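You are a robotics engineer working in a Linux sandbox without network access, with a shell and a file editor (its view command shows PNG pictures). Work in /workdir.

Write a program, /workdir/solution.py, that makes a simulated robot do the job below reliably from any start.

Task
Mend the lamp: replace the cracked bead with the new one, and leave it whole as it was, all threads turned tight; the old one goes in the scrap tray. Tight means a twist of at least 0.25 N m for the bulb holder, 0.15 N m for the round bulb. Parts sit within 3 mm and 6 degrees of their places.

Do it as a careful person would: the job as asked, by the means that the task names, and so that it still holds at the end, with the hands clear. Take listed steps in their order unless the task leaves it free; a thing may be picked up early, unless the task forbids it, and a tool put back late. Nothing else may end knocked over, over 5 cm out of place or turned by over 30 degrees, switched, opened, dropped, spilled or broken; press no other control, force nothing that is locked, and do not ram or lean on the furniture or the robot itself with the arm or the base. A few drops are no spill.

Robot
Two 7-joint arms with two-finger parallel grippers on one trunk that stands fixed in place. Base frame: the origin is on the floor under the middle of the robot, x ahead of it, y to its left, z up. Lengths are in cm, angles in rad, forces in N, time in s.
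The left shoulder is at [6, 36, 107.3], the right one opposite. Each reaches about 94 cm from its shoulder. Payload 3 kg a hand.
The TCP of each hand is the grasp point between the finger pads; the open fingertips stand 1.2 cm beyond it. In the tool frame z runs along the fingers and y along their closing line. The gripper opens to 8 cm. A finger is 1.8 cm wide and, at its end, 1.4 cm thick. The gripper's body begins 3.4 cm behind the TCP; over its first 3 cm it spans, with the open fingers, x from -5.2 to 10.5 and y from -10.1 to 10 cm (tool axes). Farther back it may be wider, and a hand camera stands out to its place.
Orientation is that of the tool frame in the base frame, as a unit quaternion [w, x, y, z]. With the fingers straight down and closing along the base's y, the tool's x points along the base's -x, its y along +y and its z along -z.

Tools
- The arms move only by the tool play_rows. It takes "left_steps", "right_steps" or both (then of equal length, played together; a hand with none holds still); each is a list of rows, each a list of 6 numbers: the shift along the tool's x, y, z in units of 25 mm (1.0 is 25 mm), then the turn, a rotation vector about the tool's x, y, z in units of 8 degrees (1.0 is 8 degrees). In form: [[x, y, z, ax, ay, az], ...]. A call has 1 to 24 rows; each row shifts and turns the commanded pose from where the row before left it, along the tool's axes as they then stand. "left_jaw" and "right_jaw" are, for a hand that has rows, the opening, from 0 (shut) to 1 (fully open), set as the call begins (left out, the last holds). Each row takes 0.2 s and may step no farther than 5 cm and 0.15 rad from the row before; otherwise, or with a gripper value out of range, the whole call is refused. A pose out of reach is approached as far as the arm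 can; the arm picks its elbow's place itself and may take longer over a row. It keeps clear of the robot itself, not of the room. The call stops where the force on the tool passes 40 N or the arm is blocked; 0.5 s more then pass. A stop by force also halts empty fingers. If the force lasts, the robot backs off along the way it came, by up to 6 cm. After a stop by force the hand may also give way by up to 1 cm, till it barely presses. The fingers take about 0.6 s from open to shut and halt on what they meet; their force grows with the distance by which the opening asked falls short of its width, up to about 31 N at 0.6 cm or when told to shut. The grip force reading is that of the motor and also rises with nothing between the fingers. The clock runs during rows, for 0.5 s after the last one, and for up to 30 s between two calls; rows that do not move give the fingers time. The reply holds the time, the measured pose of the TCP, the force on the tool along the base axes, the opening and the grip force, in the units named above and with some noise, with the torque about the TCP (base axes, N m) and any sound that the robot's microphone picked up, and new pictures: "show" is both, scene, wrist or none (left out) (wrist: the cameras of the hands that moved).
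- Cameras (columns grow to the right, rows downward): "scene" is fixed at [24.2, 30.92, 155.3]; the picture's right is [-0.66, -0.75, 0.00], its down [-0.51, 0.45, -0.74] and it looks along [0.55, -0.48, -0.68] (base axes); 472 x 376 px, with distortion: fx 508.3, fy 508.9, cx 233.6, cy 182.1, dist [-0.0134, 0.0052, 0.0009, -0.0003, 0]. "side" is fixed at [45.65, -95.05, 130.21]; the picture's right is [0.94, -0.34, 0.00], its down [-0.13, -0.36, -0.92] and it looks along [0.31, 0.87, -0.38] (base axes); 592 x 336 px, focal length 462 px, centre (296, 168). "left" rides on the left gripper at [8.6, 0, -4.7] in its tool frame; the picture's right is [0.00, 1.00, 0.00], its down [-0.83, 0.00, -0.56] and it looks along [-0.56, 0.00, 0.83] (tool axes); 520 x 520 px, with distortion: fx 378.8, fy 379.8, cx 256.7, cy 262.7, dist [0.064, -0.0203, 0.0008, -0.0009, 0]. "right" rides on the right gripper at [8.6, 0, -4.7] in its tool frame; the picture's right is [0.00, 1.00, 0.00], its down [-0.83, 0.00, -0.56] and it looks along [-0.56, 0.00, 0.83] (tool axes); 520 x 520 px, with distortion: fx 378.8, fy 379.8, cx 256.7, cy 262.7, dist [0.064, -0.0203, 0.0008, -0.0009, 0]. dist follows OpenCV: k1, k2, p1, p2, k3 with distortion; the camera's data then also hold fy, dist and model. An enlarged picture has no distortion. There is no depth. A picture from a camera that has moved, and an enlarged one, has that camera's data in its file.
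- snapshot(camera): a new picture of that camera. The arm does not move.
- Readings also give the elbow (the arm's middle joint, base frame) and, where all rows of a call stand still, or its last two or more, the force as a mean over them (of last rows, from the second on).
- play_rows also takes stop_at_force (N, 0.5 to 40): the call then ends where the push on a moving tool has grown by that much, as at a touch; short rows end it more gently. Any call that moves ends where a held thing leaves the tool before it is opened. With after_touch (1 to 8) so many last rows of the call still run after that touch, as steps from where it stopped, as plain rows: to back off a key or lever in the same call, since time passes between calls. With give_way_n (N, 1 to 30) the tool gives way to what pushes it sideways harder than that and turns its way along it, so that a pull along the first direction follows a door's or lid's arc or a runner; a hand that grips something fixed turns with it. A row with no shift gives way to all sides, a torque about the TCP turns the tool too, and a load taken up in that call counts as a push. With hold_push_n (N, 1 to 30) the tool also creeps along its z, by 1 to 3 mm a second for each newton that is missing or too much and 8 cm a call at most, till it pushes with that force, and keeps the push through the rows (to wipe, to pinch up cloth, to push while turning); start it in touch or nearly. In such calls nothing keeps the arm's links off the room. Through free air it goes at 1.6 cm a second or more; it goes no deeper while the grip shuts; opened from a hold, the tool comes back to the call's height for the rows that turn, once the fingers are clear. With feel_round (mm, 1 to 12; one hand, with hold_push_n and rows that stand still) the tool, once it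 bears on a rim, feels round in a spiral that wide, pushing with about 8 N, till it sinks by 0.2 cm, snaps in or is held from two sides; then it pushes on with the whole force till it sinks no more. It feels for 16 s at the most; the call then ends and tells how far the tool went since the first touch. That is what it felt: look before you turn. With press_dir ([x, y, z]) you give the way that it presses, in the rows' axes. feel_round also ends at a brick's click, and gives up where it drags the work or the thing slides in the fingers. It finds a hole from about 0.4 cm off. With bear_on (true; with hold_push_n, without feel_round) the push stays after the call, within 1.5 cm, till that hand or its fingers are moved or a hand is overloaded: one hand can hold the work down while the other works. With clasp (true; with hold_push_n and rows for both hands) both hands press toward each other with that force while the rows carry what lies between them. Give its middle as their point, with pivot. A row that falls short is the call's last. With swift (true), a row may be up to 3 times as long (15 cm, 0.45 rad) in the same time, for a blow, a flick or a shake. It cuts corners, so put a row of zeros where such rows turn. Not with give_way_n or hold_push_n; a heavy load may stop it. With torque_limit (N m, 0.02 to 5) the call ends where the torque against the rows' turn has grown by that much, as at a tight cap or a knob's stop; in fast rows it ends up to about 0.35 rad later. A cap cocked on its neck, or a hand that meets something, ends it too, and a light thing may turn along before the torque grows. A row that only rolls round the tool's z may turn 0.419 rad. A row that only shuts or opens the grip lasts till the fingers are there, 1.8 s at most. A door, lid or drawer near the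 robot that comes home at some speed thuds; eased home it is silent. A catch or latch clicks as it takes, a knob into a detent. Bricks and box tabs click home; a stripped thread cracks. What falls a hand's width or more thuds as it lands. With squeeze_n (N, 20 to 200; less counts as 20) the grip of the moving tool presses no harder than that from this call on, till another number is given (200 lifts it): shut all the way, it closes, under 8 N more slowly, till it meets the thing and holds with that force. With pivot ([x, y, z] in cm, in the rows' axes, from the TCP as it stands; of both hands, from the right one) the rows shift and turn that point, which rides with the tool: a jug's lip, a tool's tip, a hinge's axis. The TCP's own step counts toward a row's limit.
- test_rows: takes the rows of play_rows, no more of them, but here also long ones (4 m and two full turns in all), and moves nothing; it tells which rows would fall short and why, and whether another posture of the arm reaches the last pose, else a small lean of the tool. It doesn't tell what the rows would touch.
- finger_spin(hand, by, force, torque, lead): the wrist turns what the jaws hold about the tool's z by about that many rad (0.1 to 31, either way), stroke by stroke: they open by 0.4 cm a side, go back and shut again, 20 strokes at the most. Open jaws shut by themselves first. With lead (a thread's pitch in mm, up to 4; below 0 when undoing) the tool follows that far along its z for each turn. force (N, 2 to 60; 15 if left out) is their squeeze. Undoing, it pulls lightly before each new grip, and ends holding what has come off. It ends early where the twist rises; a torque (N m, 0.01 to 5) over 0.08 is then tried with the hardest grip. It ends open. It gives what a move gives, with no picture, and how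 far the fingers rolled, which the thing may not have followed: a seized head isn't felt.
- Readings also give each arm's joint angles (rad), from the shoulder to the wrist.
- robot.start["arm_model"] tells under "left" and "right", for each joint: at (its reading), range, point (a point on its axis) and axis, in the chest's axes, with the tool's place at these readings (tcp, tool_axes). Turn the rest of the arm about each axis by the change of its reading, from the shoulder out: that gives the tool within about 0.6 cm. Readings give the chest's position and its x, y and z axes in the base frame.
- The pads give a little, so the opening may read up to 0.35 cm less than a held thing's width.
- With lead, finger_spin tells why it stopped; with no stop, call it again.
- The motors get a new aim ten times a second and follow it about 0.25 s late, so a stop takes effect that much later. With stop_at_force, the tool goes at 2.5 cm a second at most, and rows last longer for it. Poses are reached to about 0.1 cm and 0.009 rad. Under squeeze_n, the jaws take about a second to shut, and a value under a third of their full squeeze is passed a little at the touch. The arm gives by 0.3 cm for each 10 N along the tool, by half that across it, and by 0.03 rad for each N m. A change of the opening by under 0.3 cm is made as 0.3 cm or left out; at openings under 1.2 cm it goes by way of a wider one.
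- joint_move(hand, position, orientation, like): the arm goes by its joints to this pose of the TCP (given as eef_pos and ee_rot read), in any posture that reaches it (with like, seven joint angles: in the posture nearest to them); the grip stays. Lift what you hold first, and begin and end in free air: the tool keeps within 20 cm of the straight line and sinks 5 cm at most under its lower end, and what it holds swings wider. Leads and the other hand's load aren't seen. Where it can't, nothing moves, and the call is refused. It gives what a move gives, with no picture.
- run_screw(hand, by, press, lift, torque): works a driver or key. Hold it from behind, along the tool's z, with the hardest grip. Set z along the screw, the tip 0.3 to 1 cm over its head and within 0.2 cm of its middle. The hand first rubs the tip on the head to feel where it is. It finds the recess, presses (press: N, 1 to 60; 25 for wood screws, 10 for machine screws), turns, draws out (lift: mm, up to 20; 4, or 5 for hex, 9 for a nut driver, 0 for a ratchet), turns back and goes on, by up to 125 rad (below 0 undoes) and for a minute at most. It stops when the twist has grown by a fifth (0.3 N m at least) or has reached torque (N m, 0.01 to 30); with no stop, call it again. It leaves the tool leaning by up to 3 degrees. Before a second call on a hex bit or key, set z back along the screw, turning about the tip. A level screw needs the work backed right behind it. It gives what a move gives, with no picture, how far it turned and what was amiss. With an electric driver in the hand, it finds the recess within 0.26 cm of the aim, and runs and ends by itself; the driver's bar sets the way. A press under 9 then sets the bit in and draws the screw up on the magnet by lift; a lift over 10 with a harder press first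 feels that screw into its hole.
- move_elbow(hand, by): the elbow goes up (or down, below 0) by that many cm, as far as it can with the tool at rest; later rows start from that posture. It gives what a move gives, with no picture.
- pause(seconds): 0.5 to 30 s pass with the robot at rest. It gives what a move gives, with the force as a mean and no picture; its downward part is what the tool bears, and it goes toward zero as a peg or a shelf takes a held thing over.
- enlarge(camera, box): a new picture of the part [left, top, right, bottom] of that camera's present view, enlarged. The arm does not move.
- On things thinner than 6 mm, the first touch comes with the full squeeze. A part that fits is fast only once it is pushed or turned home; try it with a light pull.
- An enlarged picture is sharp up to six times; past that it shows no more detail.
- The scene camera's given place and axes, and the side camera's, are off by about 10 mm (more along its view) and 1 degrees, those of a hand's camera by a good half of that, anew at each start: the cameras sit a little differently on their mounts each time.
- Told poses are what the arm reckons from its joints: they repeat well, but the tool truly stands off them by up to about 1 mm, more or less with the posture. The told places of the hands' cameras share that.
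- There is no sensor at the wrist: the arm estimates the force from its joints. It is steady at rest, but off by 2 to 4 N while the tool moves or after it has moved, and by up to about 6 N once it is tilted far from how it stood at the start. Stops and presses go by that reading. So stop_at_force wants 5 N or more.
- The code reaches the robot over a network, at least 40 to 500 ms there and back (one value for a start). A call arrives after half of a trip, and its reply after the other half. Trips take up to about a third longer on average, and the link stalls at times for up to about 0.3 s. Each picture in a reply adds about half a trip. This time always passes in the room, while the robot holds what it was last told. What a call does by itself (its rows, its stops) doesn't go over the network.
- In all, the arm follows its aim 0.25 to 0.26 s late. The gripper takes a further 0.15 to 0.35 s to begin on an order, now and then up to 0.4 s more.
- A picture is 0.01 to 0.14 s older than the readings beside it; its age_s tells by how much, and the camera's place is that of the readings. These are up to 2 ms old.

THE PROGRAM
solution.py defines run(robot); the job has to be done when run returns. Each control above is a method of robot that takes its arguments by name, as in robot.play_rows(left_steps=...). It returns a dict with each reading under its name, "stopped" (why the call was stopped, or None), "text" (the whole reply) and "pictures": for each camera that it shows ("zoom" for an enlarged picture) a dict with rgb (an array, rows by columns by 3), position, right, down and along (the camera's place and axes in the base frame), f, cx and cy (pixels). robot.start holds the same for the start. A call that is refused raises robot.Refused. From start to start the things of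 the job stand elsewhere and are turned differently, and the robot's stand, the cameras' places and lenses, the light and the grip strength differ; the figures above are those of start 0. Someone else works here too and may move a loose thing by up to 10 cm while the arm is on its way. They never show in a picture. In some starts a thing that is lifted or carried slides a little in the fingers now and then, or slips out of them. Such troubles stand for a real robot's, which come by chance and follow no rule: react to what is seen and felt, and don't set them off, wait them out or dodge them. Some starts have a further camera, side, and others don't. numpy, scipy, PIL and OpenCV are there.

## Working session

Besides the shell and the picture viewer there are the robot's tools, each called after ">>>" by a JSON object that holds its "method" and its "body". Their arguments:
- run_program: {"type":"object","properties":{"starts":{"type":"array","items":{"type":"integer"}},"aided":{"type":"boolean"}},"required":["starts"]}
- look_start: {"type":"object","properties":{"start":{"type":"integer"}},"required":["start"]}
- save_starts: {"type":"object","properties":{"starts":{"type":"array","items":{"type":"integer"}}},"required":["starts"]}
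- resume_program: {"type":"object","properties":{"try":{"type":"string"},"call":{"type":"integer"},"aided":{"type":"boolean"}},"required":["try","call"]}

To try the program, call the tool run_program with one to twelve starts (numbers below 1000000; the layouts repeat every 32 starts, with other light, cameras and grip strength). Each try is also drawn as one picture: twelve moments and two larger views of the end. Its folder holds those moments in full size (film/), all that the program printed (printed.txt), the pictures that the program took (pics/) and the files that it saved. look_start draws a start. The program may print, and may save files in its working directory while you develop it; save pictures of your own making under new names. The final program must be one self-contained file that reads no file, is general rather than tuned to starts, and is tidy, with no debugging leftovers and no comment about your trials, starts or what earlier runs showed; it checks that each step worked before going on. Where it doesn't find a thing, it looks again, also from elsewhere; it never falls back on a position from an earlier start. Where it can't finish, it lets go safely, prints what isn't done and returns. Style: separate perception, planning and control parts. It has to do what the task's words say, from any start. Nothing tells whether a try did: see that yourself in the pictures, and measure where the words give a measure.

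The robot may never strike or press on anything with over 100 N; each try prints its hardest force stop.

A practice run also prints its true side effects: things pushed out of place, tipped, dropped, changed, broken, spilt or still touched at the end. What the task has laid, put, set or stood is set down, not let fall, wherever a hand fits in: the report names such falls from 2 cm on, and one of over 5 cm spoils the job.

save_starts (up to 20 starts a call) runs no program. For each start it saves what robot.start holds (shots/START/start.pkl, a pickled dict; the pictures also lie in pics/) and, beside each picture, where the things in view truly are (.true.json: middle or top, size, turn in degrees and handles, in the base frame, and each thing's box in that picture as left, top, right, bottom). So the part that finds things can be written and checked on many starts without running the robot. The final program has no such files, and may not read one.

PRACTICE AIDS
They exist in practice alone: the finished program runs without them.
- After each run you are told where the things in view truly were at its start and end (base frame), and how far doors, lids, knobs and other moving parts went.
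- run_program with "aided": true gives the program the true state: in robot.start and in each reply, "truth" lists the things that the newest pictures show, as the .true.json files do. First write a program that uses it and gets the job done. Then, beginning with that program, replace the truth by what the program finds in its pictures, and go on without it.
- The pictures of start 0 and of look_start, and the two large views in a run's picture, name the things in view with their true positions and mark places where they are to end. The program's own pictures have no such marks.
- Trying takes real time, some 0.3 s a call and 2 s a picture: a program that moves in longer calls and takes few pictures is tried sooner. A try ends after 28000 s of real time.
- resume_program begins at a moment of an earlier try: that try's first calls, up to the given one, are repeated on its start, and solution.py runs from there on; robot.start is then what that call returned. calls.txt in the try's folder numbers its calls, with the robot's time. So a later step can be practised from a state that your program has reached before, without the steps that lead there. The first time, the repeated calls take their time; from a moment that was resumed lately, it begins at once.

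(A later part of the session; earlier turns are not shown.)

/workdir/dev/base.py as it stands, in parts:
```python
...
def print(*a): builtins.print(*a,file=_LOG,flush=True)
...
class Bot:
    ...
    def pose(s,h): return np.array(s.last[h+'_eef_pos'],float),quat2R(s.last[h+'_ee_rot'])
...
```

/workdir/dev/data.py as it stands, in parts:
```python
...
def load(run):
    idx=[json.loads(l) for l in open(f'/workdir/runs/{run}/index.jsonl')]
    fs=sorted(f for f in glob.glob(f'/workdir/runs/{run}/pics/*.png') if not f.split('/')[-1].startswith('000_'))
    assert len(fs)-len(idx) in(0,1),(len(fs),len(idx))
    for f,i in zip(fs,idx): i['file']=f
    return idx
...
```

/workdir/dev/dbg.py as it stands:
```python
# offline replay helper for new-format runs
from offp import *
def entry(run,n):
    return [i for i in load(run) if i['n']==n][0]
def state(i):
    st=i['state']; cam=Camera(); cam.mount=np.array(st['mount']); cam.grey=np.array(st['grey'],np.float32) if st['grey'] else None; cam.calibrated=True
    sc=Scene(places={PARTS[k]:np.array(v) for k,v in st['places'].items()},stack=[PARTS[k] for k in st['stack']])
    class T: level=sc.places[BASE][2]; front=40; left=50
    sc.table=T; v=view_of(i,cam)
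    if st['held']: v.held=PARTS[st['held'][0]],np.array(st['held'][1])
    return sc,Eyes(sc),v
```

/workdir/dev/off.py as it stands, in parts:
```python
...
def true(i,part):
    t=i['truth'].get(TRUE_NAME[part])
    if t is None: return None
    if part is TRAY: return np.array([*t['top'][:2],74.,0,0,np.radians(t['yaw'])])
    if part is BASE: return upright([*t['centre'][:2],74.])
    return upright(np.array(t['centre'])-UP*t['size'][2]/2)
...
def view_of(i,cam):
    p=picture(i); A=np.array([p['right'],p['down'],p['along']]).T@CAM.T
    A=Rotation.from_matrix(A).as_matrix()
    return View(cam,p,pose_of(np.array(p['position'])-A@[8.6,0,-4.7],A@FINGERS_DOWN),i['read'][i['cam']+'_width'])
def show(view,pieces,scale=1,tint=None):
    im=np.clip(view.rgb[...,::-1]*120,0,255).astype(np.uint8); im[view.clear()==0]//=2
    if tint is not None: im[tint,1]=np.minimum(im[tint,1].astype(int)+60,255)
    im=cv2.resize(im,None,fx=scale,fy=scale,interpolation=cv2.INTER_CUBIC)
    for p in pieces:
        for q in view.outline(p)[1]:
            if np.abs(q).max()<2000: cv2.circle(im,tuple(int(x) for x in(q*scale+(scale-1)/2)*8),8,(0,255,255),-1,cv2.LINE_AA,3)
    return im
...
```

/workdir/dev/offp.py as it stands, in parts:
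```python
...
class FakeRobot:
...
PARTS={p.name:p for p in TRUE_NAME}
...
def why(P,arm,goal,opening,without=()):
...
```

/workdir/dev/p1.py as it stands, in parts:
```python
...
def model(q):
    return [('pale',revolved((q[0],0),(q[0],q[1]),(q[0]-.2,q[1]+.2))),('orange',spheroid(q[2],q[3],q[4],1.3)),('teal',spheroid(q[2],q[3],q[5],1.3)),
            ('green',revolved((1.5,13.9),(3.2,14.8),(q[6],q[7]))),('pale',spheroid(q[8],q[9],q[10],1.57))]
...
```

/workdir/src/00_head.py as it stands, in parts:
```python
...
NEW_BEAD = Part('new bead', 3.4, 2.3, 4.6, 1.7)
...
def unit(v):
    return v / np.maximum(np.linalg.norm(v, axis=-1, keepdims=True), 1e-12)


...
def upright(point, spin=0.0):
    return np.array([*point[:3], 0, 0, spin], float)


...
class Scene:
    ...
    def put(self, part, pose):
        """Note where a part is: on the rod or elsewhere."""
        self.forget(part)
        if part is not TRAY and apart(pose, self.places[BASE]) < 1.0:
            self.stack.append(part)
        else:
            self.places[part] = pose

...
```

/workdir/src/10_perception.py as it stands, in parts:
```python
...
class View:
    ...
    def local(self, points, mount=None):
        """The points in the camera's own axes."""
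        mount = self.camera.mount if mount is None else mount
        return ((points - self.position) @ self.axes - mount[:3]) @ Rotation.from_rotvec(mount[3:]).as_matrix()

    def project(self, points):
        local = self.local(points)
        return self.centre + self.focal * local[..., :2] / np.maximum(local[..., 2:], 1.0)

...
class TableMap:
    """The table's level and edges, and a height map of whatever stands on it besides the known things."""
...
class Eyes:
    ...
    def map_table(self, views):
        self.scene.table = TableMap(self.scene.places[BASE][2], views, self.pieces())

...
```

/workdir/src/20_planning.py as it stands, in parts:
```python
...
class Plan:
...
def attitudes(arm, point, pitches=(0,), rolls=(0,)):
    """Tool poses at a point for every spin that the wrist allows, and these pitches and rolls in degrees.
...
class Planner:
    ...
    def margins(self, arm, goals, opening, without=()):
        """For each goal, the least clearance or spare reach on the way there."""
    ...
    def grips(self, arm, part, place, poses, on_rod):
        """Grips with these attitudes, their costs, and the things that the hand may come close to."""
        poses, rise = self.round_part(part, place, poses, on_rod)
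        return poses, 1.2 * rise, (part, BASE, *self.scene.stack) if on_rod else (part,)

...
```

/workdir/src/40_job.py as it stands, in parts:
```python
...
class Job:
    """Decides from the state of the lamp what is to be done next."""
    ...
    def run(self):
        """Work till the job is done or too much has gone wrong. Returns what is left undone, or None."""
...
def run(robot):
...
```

View /workdir/runs/023_start27/film.png

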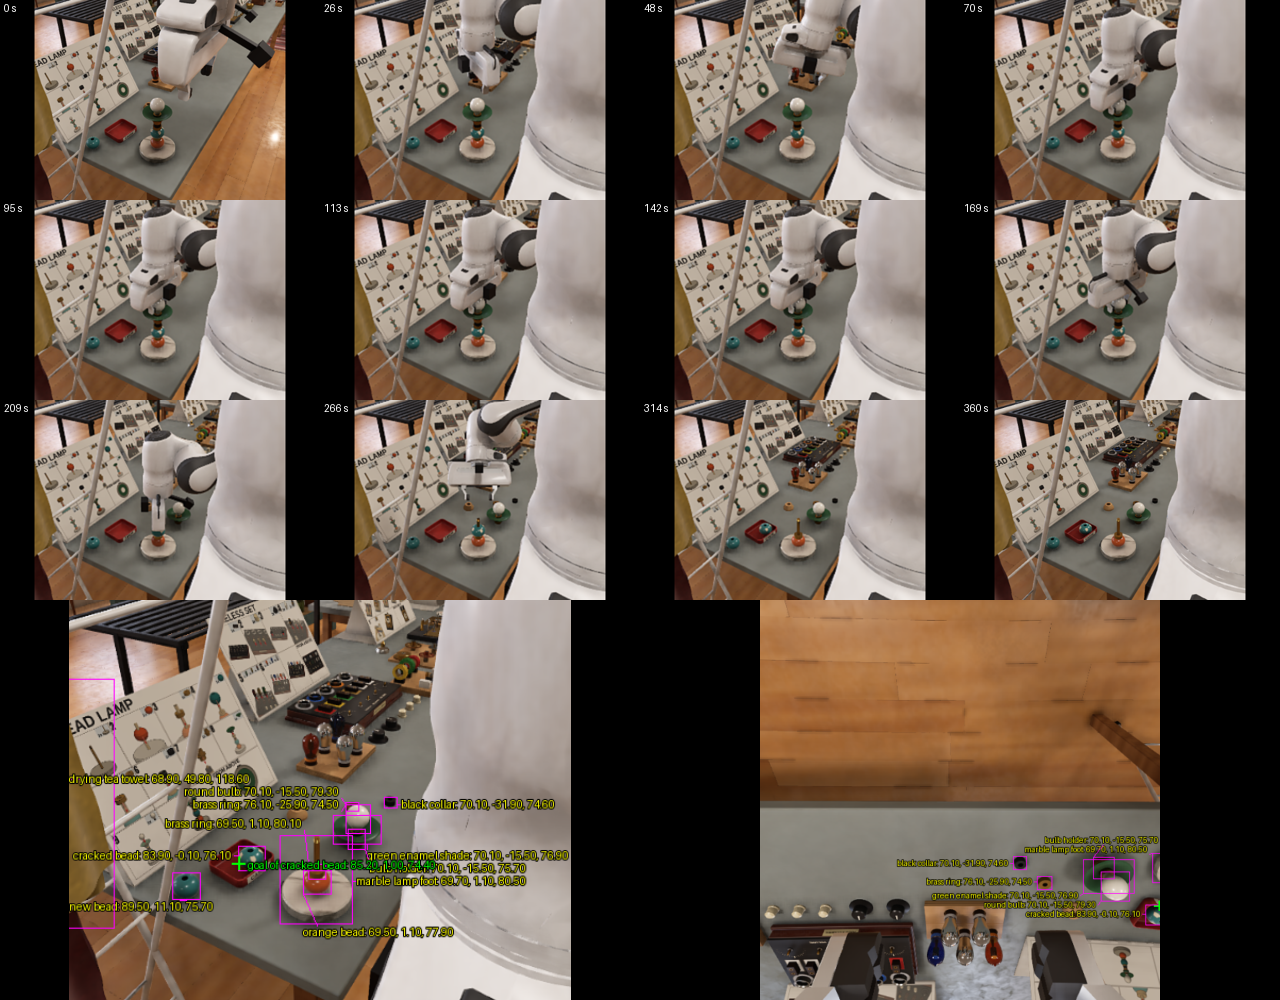

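```bash
cd /workdir && cat >> dev/dbg.py <<'E'
def rebuild(run):
    """Job with the table map of a new-format run, and the places known at its end."""
    import os
    n=int(run.split('start')[1]); J=Job(FakeRobot(n)); f=f'/workdir/dev/cache_{run}.pkl'
    d=load(run)
    if not os.path.exists(f):
        S=[i for i in d if i['label'].startswith('survey')]; after=d[len(S)]
        sc,E,_=state(after); cam=_.camera
        V=[view_of(i,cam) for i in S]; E.map_table(V)
        pickle.dump((sc.table.__dict__,{p.name:v for p,v in sc.places.items()}),open(f,'wb'))
    t,pl=pickle.load(open(f,'rb')); T=TableMap.__new__(TableMap); T.__dict__=t
    J.scene.table=T; J.scene.places={PARTS[k]:v for k,v in pl.items()}
    return J,d
def fp(p): return '%s m%.1f'%(np.r_[p.pose[:3].round(1),np.degrees(p.pose[3:]).round(0)],p.margin)
E
cat > dev/q3.py <<'E'
from dbg import *
J,d=rebuild('023_start27'); sc=J.scene; P=J.planner; R,L=J.right,J.left
st=d[-2]['state']; sc.places={PARTS[k]:np.array(v) for k,v in st['places'].items()}; sc.stack=[]
print(sc.table.front,sc.table.left,L.model.shoulder,{p.name:v[:3] for p,v in sc.places.items()})
put(L,upright([36,45,113])); L.resting=True
place=sc.places[NEW_BEAD]
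for pitch in (30,44,50,56,62,68,74):
  for roll in (-24,-12,0,12,24):
    poses,cost,near=P.grips(L,NEW_BEAD,place,attitudes(L,place,(pitch,),(roll,)),False)
    m=P.margins(L,poses,6.2,near); k=m.argmax()
    if m[k]>-2: print(pitch,roll,fp(Plan(poses[k],m[k])),'rise %.1f'%(cost[k]/1.2),'\n     ',why(P,L,poses[k],6.2,near))
E
cd dev && python q3.py | cut -c1-200
```

```text
56.5 16.5 [  6.01  36.01 107.3 ] {'lamp base': array([69.6 ,  1.19, 73.98]), 'lamp top': array([ 70.04, -15.6 ,  74.07]), 'collar': array([ 70.01, -31.98,  74.03]), 'ring': array([ 76.03, -25.97,  74.
30 -24 [  89.6   10.8   76.9   14.   -35.  -194. ] m-1.5 rise 0.7 
      leg2 fing 7.3 body -0.0(#0 [85. 16. 88.]) above 6.9 q4 0.98 lim 0.53(2) short 0.00
      leg3 fing 2.0 body -1.5(#0 [87. 17. 84.]) above 3.0 q4 0.49 lim 0.20(2) short 0.20
30 24 [  89.6   10.8   76.9   12.   -36.  -126. ] m-0.6 rise 0.7 
      leg2 fing 17.7 body 0.4(#15 [87. 16. 90.]) above 6.9 q4 1.03 lim 0.55(2) short 0.00
      leg3 fing 13.8 body -0.6(#15 [90. 16. 86.]) above 2.9 q4 0.56 lim 0.23(2) short 0.05
44 -24 [  89.5   10.7   76.7   20.   -45.  -179. ] m-1.1 rise 0.6 
      leg2 fing 4.3 body 0.8(#0 [81. 15. 86.]) above 5.7 q4 1.04 lim 0.54(2) short 0.00
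      leg3 fing -0.2 body -1.1(#8 [87.  1. 78.]) above 2.5 q4 0.62 lim 0.25(2) short 0.03
44 -12 [  89.5   10.8   76.2   15.   -43.  -172. ] m-1.4 rise 0.1 
      leg2 fing 5.8 body -0.2(#0 [81. 16. 85.]) above 6.8 q4 1.06 lim 0.55(2) short 0.00
      leg3 fing 0.8 body -1.4(#0 [84. 17. 81.]) above 3.3 q4 0.64 lim 0.26(2) short 0.03
44 0 [  89.5   10.7   76.1   19.   -40.  -154. ] m-1.0 rise 0.0 
      leg2 fing 8.3 body 1.1(#0 [79. 15. 84.]) above 6.9 q4 0.97 lim 0.51(2) short 0.00
      leg3 fing 5.1 body -1.0(#0 [82. 17. 80.]) above 3.3 q4 0.55 lim 0.21(2) short 0.35
44 12 [  89.5   10.8   76.2   16.   -42.  -148. ] m-0.5 rise 0.1 
      leg2 fing 11.3 body 0.9(#0 [79. 15. 82.]) above 6.8 q4 1.06 lim 0.55(2) short 0.00
      leg3 fing 6.4 body -0.5(#0 [82. 16. 79.]) above 3.3 q4 0.64 lim 0.26(2) short 0.03
44 24 [  89.5   10.8   76.7   14.   -47.  -141. ] m-0.3 rise 0.6 
      leg2 fing 15.2 body 1.5(#0 [78. 15. 81.]) above 5.7 q4 1.12 lim 0.58(2) short 0.00
      leg3 fing 9.8 body -0.3(#0 [81. 16. 78.]) above 2.5 q4 0.76 lim 0.32(2) short 0.01
50 -24 [  89.5   10.7   76.5   20.   -50.  -177. ] m-1.4 rise 0.5 
      leg2 fing 3.1 body 0.1(#18 [73.  4. 89.]) above 5.1 q4 1.08 lim 0.55(2) short 0.00
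      leg3 fing -0.6 body -1.3(#8 [87.  1. 78.]) above 2.2 q4 0.70 lim 0.29(2) short 0.02
50 -12 [  89.5   10.8   76.1   16.   -48.  -171. ] m-1.4 rise 0.1 
      leg2 fing 4.3 body -0.1(#0 [80. 16. 84.]) above 5.6 q4 1.10 lim 0.56(2) short 0.00
      leg3 fing 0.2 body -1.4(#0 [84. 17. 81.]) above 2.4 q4 0.71 lim 0.29(2) short 0.02
50 0 [  89.5   10.7   76.1   22.   -45.  -154. ] m-1.0 rise 0.0 
      leg2 fing 6.6 body 1.1(#18 [75.  4. 90.]) above 5.7 q4 1.01 lim 0.51(2) short 0.00
      leg3 fing 2.5 body -0.3(#0 [82. 16. 80.]) above 2.5 q4 0.51 lim 0.18(2) short 0.08
50 12 [  89.5   10.8   76.1   19.   -47.  -148. ] m-0.3 rise 0.1 
      leg2 fing 9.1 body 0.9(#18 [74.  5. 90.]) above 5.6 q4 1.07 lim 0.54(2) short 0.00
      leg3 fing 4.9 body -0.3(#0 [82. 16. 79.]) above 2.4 q4 0.66 lim 0.26(2) short 0.02
50 24 [  89.5   10.8   76.5   17.   -51.  -143. ] m-0.2 rise 0.5 
      leg2 fing 12.6 body 0.5(#18 [73.  5. 89.]) above 5.1 q4 1.11 lim 0.57(2) short 0.00
      leg3 fing 8.4 body -0.2(#0 [81. 16. 78.]) above 2.2 q4 0.74 lim 0.31(2) short 0.01
56 -12 [  89.5   10.8   76.    17.   -54.  -171. ] m-1.3 rise 0.0 
      leg2 fing 2.9 body -0.6(#19 [69.  4. 90.]) above 4.3 q4 1.12 lim 0.56(2) short 0.00
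      leg3 fing -0.3 body -1.3(#0 [83. 17. 80.]) above 1.6 q4 0.74 lim 0.30(2) short 0.01
56 0 [  89.5   10.8   76.    14.   -54.  -166. ] m-1.6 rise 0.0 
      leg2 fing 5.1 body -0.3(#0 [79. 16. 82.]) above 4.5 q4 1.13 lim 0.57(2) short 0.00
      leg3 fing 1.4 body -1.6(#0 [83. 17. 79.]) above 1.7 q4 0.76 lim 0.31(2) short 0.01
56 12 [  89.4   10.8   76.    11.   -56.  -161. ] m-1.7 rise 0.0 
      leg2 fing 7.1 body -0.1(#0 [79. 17. 81.]) above 4.3 q4 1.14 lim 0.57(2) short 0.00
      leg3 fing 3.3 body -1.7(#0 [83. 18. 78.]) above 1.6 q4 0.77 lim 0.31(2) short 0.01
56 24 [  89.4   10.8   76.4    9.   -59.  -156. ] m-1.7 rise 0.4 
      leg2 fing 10.0 body 0.4(#0 [78. 17. 80.]) above 4.3 q4 1.14 lim 0.57(2) short 0.00
      leg3 fing 6.2 body -1.7(#0 [82. 18. 77.]) above 1.7 q4 0.78 lim 0.33(2) short 0.01
62 -12 [  89.4   10.8   76.    18.   -60.  -170. ] m-1.6 rise 0.0 
      leg2 fing 1.7 body -1.4(#19 [68.  4. 88.]) above 3.1 q4 1.13 lim 0.55(2) short 0.00
      leg3 fing -0.6 body -1.6(#20 [69.  5. 87.]) above 0.8 q4 0.75 lim 0.30(2) short 0.01
62 0 [  89.4   10.8   76.    15.   -60.  -166. ] m-1.5 rise 0.0 
      leg2 fing 3.4 body -0.6(#19 [67.  5. 88.]) above 3.2 q4 1.14 lim 0.56(2) short 0.00
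      leg3 fing 0.6 body -1.5(#0 [83. 17. 79.]) above 0.9 q4 0.76 lim 0.31(2) short 0.01
62 12 [  89.4   10.8   76.    13.   -61.  -161. ] m-1.6 rise 0.0 
      leg2 fing 5.0 body 0.2(#19 [67.  6. 88.]) above 3.1 q4 1.14 lim 0.56(2) short 0.00
      leg3 fing 2.0 body -1.6(#0 [82. 17. 78.]) above 0.8 q4 0.77 lim 0.31(2) short 0.01
62 24 [  89.4   10.8   76.2   12.   -64.  -157. ] m-1.6 rise 0.2 
      leg2 fing 7.1 body 0.9(#18 [70.  7. 85.]) above 3.0 q4 1.16 lim 0.56(2) short 0.00
      leg3 fing 4.1 body -1.6(#0 [82. 17. 77.]) above 0.8 q4 0.78 lim 0.32(2) short 0.01
68 0 [  89.4   10.8   75.9   17.   -66.  -166. ] m-1.6 rise 0.0 
      leg2 fing 1.8 body -0.5(#18 [70.  6. 84.]) above 1.9 q4 1.15 lim 0.54(2) short 0.00
      leg3 fing -0.1 body -1.6(#13 [83.  2. 79.]) above 0.1 q4 0.77 lim 0.30(2) short 0.01
68 12 [  89.4   10.8   75.9   15.   -67.  -162. ] m-1.5 rise 0.0 
      leg2 fing 3.0 body -0.1(#18 [70.  6. 84.]) above 1.8 q4 1.16 lim 0.55(2) short 0.00
      leg3 fing 0.8 body -1.5(#0 [82. 17. 77.]) above 0.0 q4 0.77 lim 0.31(2) short 0.01
68 24 [  89.4   10.8   76.    14.   -69.  -159. ] m-1.6 rise 0.1 
      leg2 fing 4.2 body 0.3(#18 [70.  7. 83.]) above 1.6 q4 1.17 lim 0.55(2) short 0.00
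      leg3 fing 1.9 body -1.6(#0 [82. 17. 77.]) above -0.1 q4 0.78 lim 0.31(2) short 0.01
74 24 [  89.4   10.8   75.9   16.   -74.  -161. ] m-1.9 rise 0.0 
      leg2 fing 1.8 body -1.3(#18 [69.  6. 81.]) above 0.4 q4 1.17 lim 0.52(2) short 0.00
      leg3 fing 0.4 body -1.9(#13 [82.  2. 79.]) above -0.9 q4 0.78 lim 0.29(2) short 0.01
```

```bash
cd /workdir && cat > dev/q4.py <<'E'
from dbg import *
J,d=rebuild('023_start27'); sc=J.scene
print([(i['n'],i['cam'],i['label'][:25]) for i in d if i['cam']=='left' or i['n']<24])
ims=[]
def line(im,v,a,b,c):
    P=v.project(np.linspace(a,b,30)); L=v.local(np.linspace(a,b,30))
    for k in range(29):
        if L[k,2]>3 and np.abs(P[k:k+2]).max()<3000: cv2.line(im,tuple(P[k].astype(int)),tuple(P[k+1].astype(int)),c,1,cv2.LINE_AA)
sel=[i for i in d if i['cam']=='left'][:4]+[i for i in d if i['label'].startswith('survey') and i['cam']=='right'][1:9:1]
after=[i for i in d if not i['label'].startswith('survey')][0]
for i in sel:
    if i['cam']=='right': i['state']['mount']=after['state']['mount']
    if not i['state']['places']: i['state']['places']=after['state']['places']
    _,E,v=state(i); im=show(v,[]); f,l=sc.table.front,sc.table.left
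    line(im,v,[f,l,74],[f+50,l,74],(0,255,0)); line(im,v,[f+26,l+1.5,74],[f+26-15,l+1.5,119],(0,0,255))
    cv2.putText(im,str(i['n']),(5,20),0,.7,(0,255,255),2); ims.append(cv2.resize(im,(420,420)))
cv2.imwrite('/workdir/view/q4.png',np.vstack([np.hstack(ims[k:k+4]) for k in (0,4,8)]))
E
cd dev && python q4.py | cut -c1-700
```

```text
[(3, 'right', 'survey'), (5, 'right', 'survey'), (7, 'right', 'survey'), (9, 'right', 'survey'), (11, 'right', 'survey'), (13, 'right', 'survey'), (15, 'right', 'survey'), (17, 'right', 'survey'), (19, 'right', 'survey'), (22, 'right', 'move_aside lamp top / tak'), (179, 'left', 'mount new bead / move_asi'), (181, 'left', 'mount new bead / move_asi'), (184, 'left', 'recover / locate new bead'), (187, 'left', 'recover / locate new bead'), (190, 'left', 'recover / locate new bead'), (193, 'left', 'recover / locate new bead')]
```

View /workdir/view/q4.png

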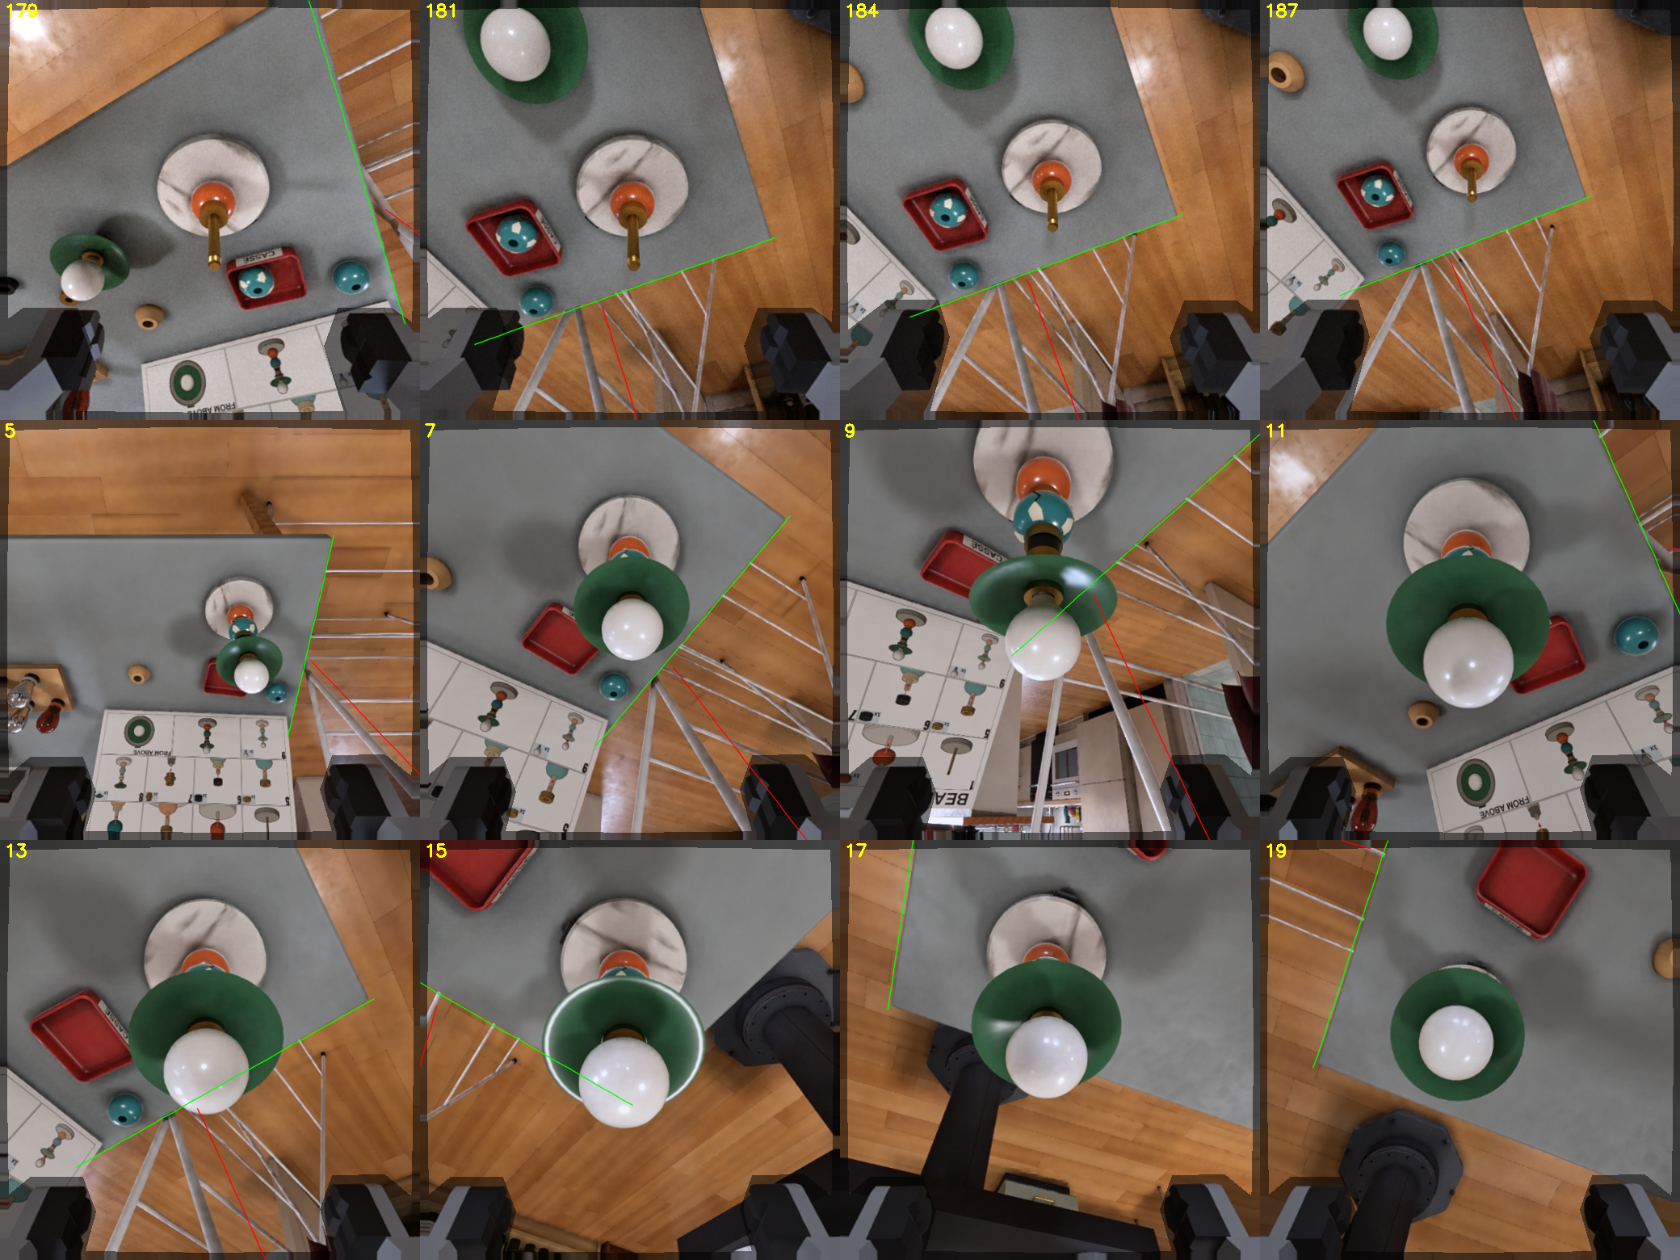

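```bash
cd /workdir && cat > dev/q5.py <<'E'
from dbg import *
J,d=rebuild('023_start27'); sc=J.scene
after=[i for i in d if not i['label'].startswith('survey')][0]
obs={181:((158,315),(175,415)),184:((163,288),(195,415)),187:((167,268),(207,415)),7:((237,263),(320,410)),9:((250,217),(325,410)),5:((307,252),(410,365))}
V={}
for i in d:
    if i['n'] in obs:
        if i['cam']=='right': i['state']['mount']=after['state']['mount']
        if not i['state']['places']: i['state']['places']=after['state']['places']
        V[i['n']]=state(i)[2]
def res(p):
    a=np.array([p[0],p[1],74]); b=np.array([p[2],p[3],94]); r=[]
    for n,v in V.items():
        A,B=v.project(np.array([a,b])); t=unit(B-A); nn=np.array([-t[1],t[0]])
        r+=[(np.array(q)*520/420-A)@nn for q in obs[n]]
    return np.array(r)
s=least_squares(res,[86,20,80,20]); print(s.x,s.fun); print('rel front/left',s.x-[sc.table.front,sc.table.left]*2)
print(np.sqrt(np.diag(np.linalg.inv(s.jac.T@s.jac)))*2)
E
cd dev && python q5.py | cut -c1-300
```

```text
[87.81 19.62 81.85 20.64] [ 0.05 -2.84  1.1   3.46 -1.11  1.39 -1.41  0.44  1.22 -2.35  0.27 -1.31]
rel front/left [31.31  3.12 25.35  4.14]
[0.36 0.59 0.23 0.33]
```

```bash
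cd /workdir && python - <<'E'
import json,glob,numpy as np
rows={}
for n in range(32):
    T={}
    for f in glob.glob(f'shots/{n}/pics/*.true.json'):
        j=json.load(open(f)); L=j if isinstance(j,list) else next(v for v in j.values() if isinstance(v,list))
        for t in L: T.setdefault(t['name'],t)
    if n==0: print(list(T))
    c=lambda k:np.array(T[k].get('centre',T[k].get('top')))[:2] if k in T else np.full(2,np.nan)
    ref=c('lamp leaflet')
    print(n,ref,*[(c(k)-ref).round(1) for k in T if 'towel' in k or 'rack' in k][:2],'bead',(c('new bead')-ref).round(1),c('new bead'),'tray',c('scrap'),'lamp',c('orange bead'))
E
```

```text
['marble lamp foot', 'orange bead', 'brass ring', 'new bead', 'black collar', 'green enamel shade', 'bulb holder', 'round bulb', 'cracked bead', 'scrap']
0 [nan nan] [nan nan] bead [nan nan] [71.9  0.8] tray [86.3 -7.6] lamp [ 70.6 -19.6]
1 [nan nan] [nan nan] [nan nan] bead [nan nan] [60.5 16.6] tray [82.4 12.7] lamp [68.4  3.5]
2 [nan nan] [nan nan] [nan nan] bead [nan nan] [58.1  6.2] tray [74.3  8. ] lamp [78.4 -6.8]
3 [nan nan] [nan nan] [nan nan] bead [nan nan] [ 68.8 -11.5] tray [86.2 -6.7] lamp [ 76.5 -24.4]
4 [nan nan] [nan nan] [nan nan] bead [nan nan] [ 83.8 -25.6] tray [ 81.5 -14.3] lamp [ 63.9 -18.5]
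5 [nan nan] [nan nan] [nan nan] bead [nan nan] [65.2 -7.8] tray [79.7  3.1] lamp [ 79.9 -11.2]
6 [nan nan] [nan nan] bead [nan nan] [70.9 -6.6] tray [86.9 -6.2] lamp [ 73.8 -18.9]
7 [nan nan] [nan nan] [nan nan] bead [nan nan] [ 82.5 -11.7] tray [87.2 -0.6] lamp [ 69.3 -11.4]
8 [nan nan] [nan nan] [nan nan] bead [nan nan] [76.2 13.7] tray [87.  -3.3] lamp [ 71.9 -12.8]
9 [nan nan] [nan nan] [nan nan] bead [nan nan] [ 72.5 -18.3] tray [ 83.1 -14.7] lamp [ 67.8 -30.3]
10 [nan nan] [nan nan] [nan nan] bead [nan nan] [68.9  4.3] tray [86.7  2.9] lamp [ 72.2 -13.4]
11 [nan nan] [nan nan] bead [nan nan] [78.   3.7] tray [79.7 -8.6] lamp [ 63.4 -15.4]
12 [nan nan] [nan nan] [nan nan] bead [nan nan] [65.  10.9] tray [78.3  6.4] lamp [76.3 -7.1]
13 [nan nan] [nan nan] [nan nan] bead [nan nan] [71.8 -4.9] tray [ 84.3 -13.3] lamp [ 70.8 -17.4]
14 [nan nan] [nan nan] [nan nan] bead [nan nan] [ 83.2 -24.6] tray [ 81.2 -14.3] lamp [ 65.1 -13. ]
15 [nan nan] [nan nan] [nan nan] bead [nan nan] [85.7 -2.4] tray [69.   3.8] lamp [ 69.5 -12.4]
16 [nan nan] [nan nan] [nan nan] bead [nan nan] [75.6  9.4] tray [86.7  9.4] lamp [77.2 -5.3]
17 [nan nan] [nan nan] bead [nan nan] [68.4  0.2] tray [82.8 -7.7] lamp [ 68.1 -15.3]
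18 [nan nan] [nan nan] [nan nan] bead [nan nan] [71.4 -4.4] tray [ 88.5 -13.2] lamp [ 70.2 -21. ]
19 [nan nan] [nan nan] [nan nan] bead [nan nan] [59.9 12.3] tray [76.6  7.6] lamp [75.4 -8. ]
20 [nan nan] [nan nan] [nan nan] bead [nan nan] [81.1 14.7] tray [83.2  1.9] lamp [67.  -1.2]
21 [nan nan] [nan nan] bead [nan nan] [67.9 -0.1] tray [86.6 -7.9] lamp [ 71.5 -23. ]
22 [nan nan] [nan nan] [nan nan] bead [nan nan] [67.   9.9] tray [88.2  0.6] lamp [72.1 -4.4]
23 [nan nan] [nan nan] [nan nan] bead [nan nan] [62.7 -6.8] tray [79.6 -6.8] lamp [ 73.4 -22.8]
24 [nan nan] [nan nan] [nan nan] bead [nan nan] [86.1  5. ] tray [69.4  9.6] lamp [67.1 -9.8]
25 [nan nan] [nan nan] [nan nan] bead [nan nan] [79.8 12.2] tray [86.3 -1.9] lamp [62.7  4.3]
26 [nan nan] [nan nan] [nan nan] bead [nan nan] [69.3 14.8] tray [83.3 10. ] lamp [67.6 -2.9]
27 [nan nan] [nan nan] [nan nan] bead [nan nan] [89.5 11.1] tray [85.6  0.6] lamp [69.4  1.9]
28 [nan nan] [nan nan] [nan nan] bead [nan nan] [74.2 -2.6] tray [ 81.1 -13.2] lamp [ 66.3 -16.8]
29 [nan nan] [nan nan] [nan nan] bead [nan nan] [64.5 -2.7] tray [77.9 -4.9] lamp [ 69.4 -18.2]
30 [nan nan] [nan nan] [nan nan] bead [nan nan] [64.9  4.9] tray [83.1 -1.9] lamp [68.8 -8. ]
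31 [nan nan] [nan nan] [nan nan] bead [nan nan] [86.9 -2.7] tray [89.9 14.5] lamp [68.8  1.7]
```

```bash
cd /workdir && cat > dev/q4.py <<'E'
from dbg import *
ims=[]
def line(im,v,a,b,c):
    P=v.project(np.linspace(a,b,30)); L=v.local(np.linspace(a,b,30))
    for k in range(29):
        if L[k,2]>3 and np.abs(P[k:k+2]).max()<3000: cv2.line(im,tuple(P[k].astype(int)),tuple(P[k+1].astype(int)),c,1,cv2.LINE_AA)
for r in (31,25,20,26,22,16):
    J,d=rebuild(f'023_start{r}'); sc=J.scene; print(r,sc.table.front,sc.table.left)
    after=[i for i in d if not i['label'].startswith('survey')][0]
    S=[i for i in d if i['label'].startswith('survey')]
    for i in (S[1],S[3]):
        i['state']['mount']=after['state']['mount']; i['state']['places']=after['state']['places']
        _,E,v=state(i); im=show(v,[]); f,l=sc.table.front,sc.table.left
        line(im,v,[f,l,74],[f+50,l,74],(0,255,0)); line(im,v,[f+31.3,l+3.1,74],[f+31.3-12,l+5.1,114],(0,0,255))
        cv2.putText(im,str(r),(5,20),0,.7,(0,255,255),2); ims.append(cv2.resize(im,(400,400)))
cv2.imwrite('/workdir/view/q4.png',np.vstack([np.hstack(ims[k:k+4]) for k in (0,4,8)]))
E
cd dev && python q4.py | cut -c1-700
```

```text
31 56.5 21.5
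25 52.5 21.5
20 51.5 21.5
26 52.5 21.5
22 56.5 16.5
16 56.5 16.5
```

View /workdir/view/q4.png

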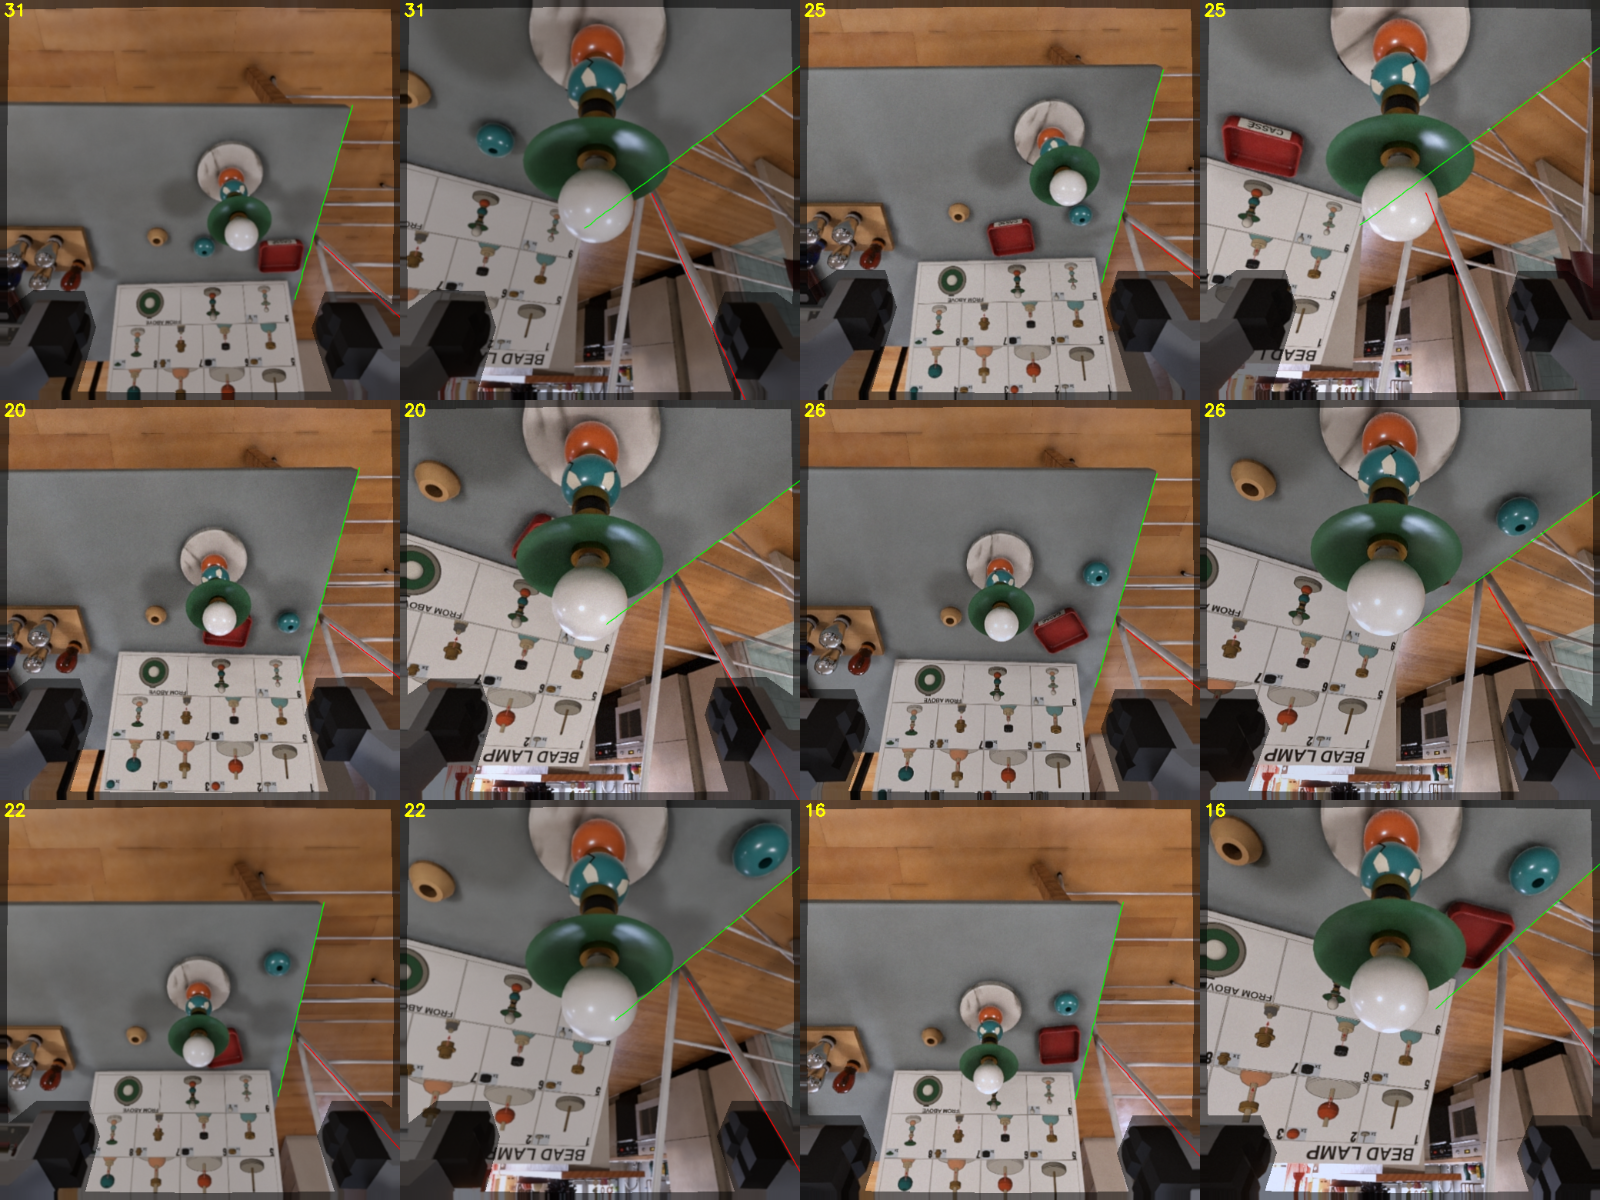

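```bash
cd /workdir && for s in 8 20 26; do echo == $s; awk '/^> mount lamp top/{f=1} /^> tighten/{f=0} f' runs/023_start$s/log.txt | grep -E "in_hand|follow_base|stop_at_force=12|thread_on|holds =" | sed -E 's/q4.*q7 [-0-9.]+//; s/stopped in.*/STOP/' | cut -c1-175 | head -22; done; echo == 22;  awk '/^> mount collar/{f=1} /^> mount lamp/{f=0} f' runs/023_start22/log.txt | grep -E "in_hand|follow_base|stop_at_force=12|thread_on|holds =" | sed -E 's/q4.*q7 [-0-9.]+//; s/stopped in.*/STOP/' | cut -c1-175 | head -22
```

```text
== 8
< in_hand view lamp top [ 71.38 -31.61  75.48  -0.     0.     0.07] = [ 71.28 -31.68  75.42   0.01   0.03   0.07] shift [-0.1  -0.07 -0.06] ERR [ 0.03 -0.2  -0.09] tilt 1/1 
< in_hand view lamp top [ 73.12 -15.2   92.56  -0.    -0.     0.3 ] = [ 73.06 -15.24  92.53  -0.01   0.01   0.3 ] shift [-0.06 -0.04 -0.03] ERR [-0.03 -0.23 -0.17] tilt 0/1 
< follow_base view = True ERR [ 0.12 -0.11 -0.14] tilt 0/0 
> thread_on right
      [248] 482.3 r n21 stop_at_force=12.00 [ 73.26 -15.08  93.28] F [ 1.  -0.4 -0.8] M 0.08 w 4.35  foot -68 hold -92 z87.1 STOP
      [253] 490.7 r n21 stop_at_force=12.00 [ 73.55 -14.99  93.29] F [ 1.8  0.7 -2.2] M 0.07 w 4.35  foot -68 hold -91 z87.1 STOP
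      [258] 498.8 r n21 stop_at_force=12.00 [ 73.33 -14.86  93.29] F [ 1.2  1.4 -2.1] M -0.05 w 4.35  foot -68 hold -91 z87.1 STOP
      [263] 506.7 r n21 stop_at_force=12.00 [ 73.06 -14.79  93.3 ] F [ 1.4 -2.  -0.6] M 0.06 w 4.32  foot -68 hold -91 z87.1 STOP
      [268] 514.6 r n21 stop_at_force=12.00 [ 72.85 -15.06  93.3 ] F [ 1.3  1.2 -1.2] M 0.09 w 4.32  foot -68 hold -91 z87.1 STOP
      [273] 522.5 r n21 stop_at_force=12.00 [ 73.06 -15.32  93.31] F [ 1.1 -2.2 -0.7] M 0.05 w 4.32  foot -68 hold -91 z87.1 STOP
      [278] 530.5 r n21 stop_at_force=12.00 [ 73.33 -15.28  93.31] F [ 0.1 -0.5 -0.3] M 0.17 w 4.32  foot -68 hold -91 z87.1 STOP
< thread_on = False  
< in_hand view lamp top [ 72.99 -15.24  92.72  -0.    -0.     0.3 ] = [ 72.85 -15.36  92.66  -0.02   0.02   0.3 ] shift [-0.14 -0.11 -0.06] ERR [ 0.09 -0.23 -0.14] tilt 1/0 
< follow_base view = True ERR [ 0.14 -0.12 -0.15] tilt 0/0 
> thread_on right
      [285] 542.2 r n21 stop_at_force=12.00 [ 73.19 -15.05  92.82] F [0.6 0.7 0.1] M 0.0 w 4.29  foot -68 hold -91 z86.6 STOP
< holds = True  
< thread_on = True  
< follow_base view = True ERR [ 0.08 -0.2  -0.09] tilt 0/0 
== 20
< in_hand view lamp top [ 66.41 -16.89  75.56  -0.     0.     0.3 ] = [ 66.3  -16.84  75.54  -0.02   0.01   0.3 ] shift [-0.1   0.05 -0.03] ERR [-0.18  0.19 -0.06] tilt 1/1 
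< in_hand view lamp top [66.29 -0.38 92.62 -0.    0.    0.53] = [66.31 -0.38 92.64 -0.   -0.    0.53] shift [0.03 0.01 0.02] ERR [-0.19  0.13 -0.06] tilt 0/1 
< follow_base view = True ERR [-0.14  0.08 -0.09] tilt 0/0 
> thread_on right
      [289] 595.1 r n21 stop_at_force=12.00 [66.28 -0.28 93.07] F [ 0.3 -0.4  0.3] M -0.05 w 4.32  foot -45 hold -76 z86.8 STOP
      [294] 603.2 r n21 stop_at_force=12.00 [66.62 -0.34 93.32] F [-0.2  0.   1.1] M 0.01 w 4.3  foot -45 hold -76 z87.1 STOP
      [299] 611.3 r n21 stop_at_force=12.00 [66.55 -0.07 93.33] F [-0.3  0.2  0.6] M 0.04 w 4.3  foot -45 hold -76 z87.1 STOP
      [304] 619.6 r n21 stop_at_force=12.00 [66.23 -0.04 93.35] F [-0.6 -0.1  1. ] M -0.01 w 4.3  foot -45 hold -76 z87.1 STOP
      [309] 628.7 r n21 stop_at_force=12.00 [66.27 -0.33 92.83] F [ 3.1 -0.1  1.6] M -0.06 w 4.3  foot -45 hold -76 z86.6 STOP
< holds = True  
< thread_on = True  
< follow_base view = True ERR [-0.12  0.05 -0.03] tilt 0/0 
== 26
< in_hand view lamp top [ 69.28 -18.38  75.5   -0.    -0.     0.27] = [ 69.06 -18.45  75.34  -0.02   0.03   0.27] shift [-0.21 -0.07 -0.16] ERR [ 0.01  0.08 -0.16] tilt 1/1 
< in_hand view lamp top [68.75 -2.52 92.56  0.01  0.    0.5 ] = [68.78 -2.55 92.57  0.01  0.    0.5 ] shift [ 0.03 -0.03  0.01] ERR [-0.02  0.04 -0.23] tilt 0/2 
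< follow_base view = True ERR [ 0.14  0.02 -0.17] tilt 0/0 
> thread_on right
      [278] 567.0 r n21 stop_at_force=12.00 [68.74 -2.42 93.33] F [ 0.5 -0.8  1.4] M 0.05 w 4.36  foot -112 hold -56 z87.0 STOP
      [283] 575.4 r n21 stop_at_force=12.00 [69.07 -2.38 93.35] F [-0.2  2.4  1.1] M -0.03 w 4.36  foot -112 hold -55 z87.1 STOP
      [288] 583.8 r n21 stop_at_force=12.00 [68.9  -2.23 93.31] F [1.1 0.9 0.8] M -0.17 w 4.36  foot -112 hold -56 z87.1 STOP
      [293] 592.1 r n21 stop_at_force=12.00 [68.63 -2.25 93.31] F [-0.2  1.   0.2] M -0.15 w 4.32  foot -112 hold -56 z87.1 STOP
      [298] 601.5 r n21 stop_at_force=12.00 [68.68 -2.46 92.8 ] F [4.3 1.9 1.3] M -0.03 w 4.32  foot -112 hold -56 z86.6 STOP
< holds = True  
< thread_on = True  
< follow_base view = True ERR [ 0.14  0.03 -0.12] tilt 0/0 
== 22
< in_hand view collar [ 68.59 -35.2   75.42   0.    -0.     0.21] = [ 68.57 -35.11  75.4    0.    -0.     0.21] shift [-0.02  0.09 -0.02] ERR [-0.03  0.09 -0.1 ] tilt 0/0 
< in_hand view collar [72.22 -3.76 92.62  0.    0.    0.45] = [72.23 -3.69 92.62  0.    0.    0.45] shift [ 0.01  0.06 -0.01] ERR [-0.07  0.1  -0.08] tilt 0/0 
< follow_base view = True ERR [ 0.01  0.09 -0.1 ] tilt 0/0 
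> thread_on right
      [262] 628.8 r n21 stop_at_force=12.00 [72.29 -3.71 88.11] F [2.  1.6 1.3] M -0.11 w 2.22  STOP
      [267] 638.5 r n21 stop_at_force=12.00 [72.62 -3.66 88.33] F [0.  1.  2.1] M 0.14 w 2.22  STOP
      [272] 648.2 r n21 stop_at_force=12.00 [72.44 -3.48 88.31] F [0.4 2.1 2. ] M -0.01 w 2.22  STOP
      [277] 658.0 r n21 stop_at_force=12.00 [72.19 -3.45 88.32] F [0.2 2.3 2.5] M -0.02 w 2.22  STOP
      [282] 668.8 r n21 stop_at_force=12.00 [72.15 -3.72 86.99] F [3.9 0.5 2.8] M -0.01 w 2.22 
< thread_on = True  
      [283] 672.4 r n13 stop_at_force=12.00 [72.15 -3.69 86.2 ] F [ 0.7  0.1 10.7] M -0.03 w 2.24 
< follow_base view = True ERR [ 0.    0.09 -0.09] tilt 0/0 
```

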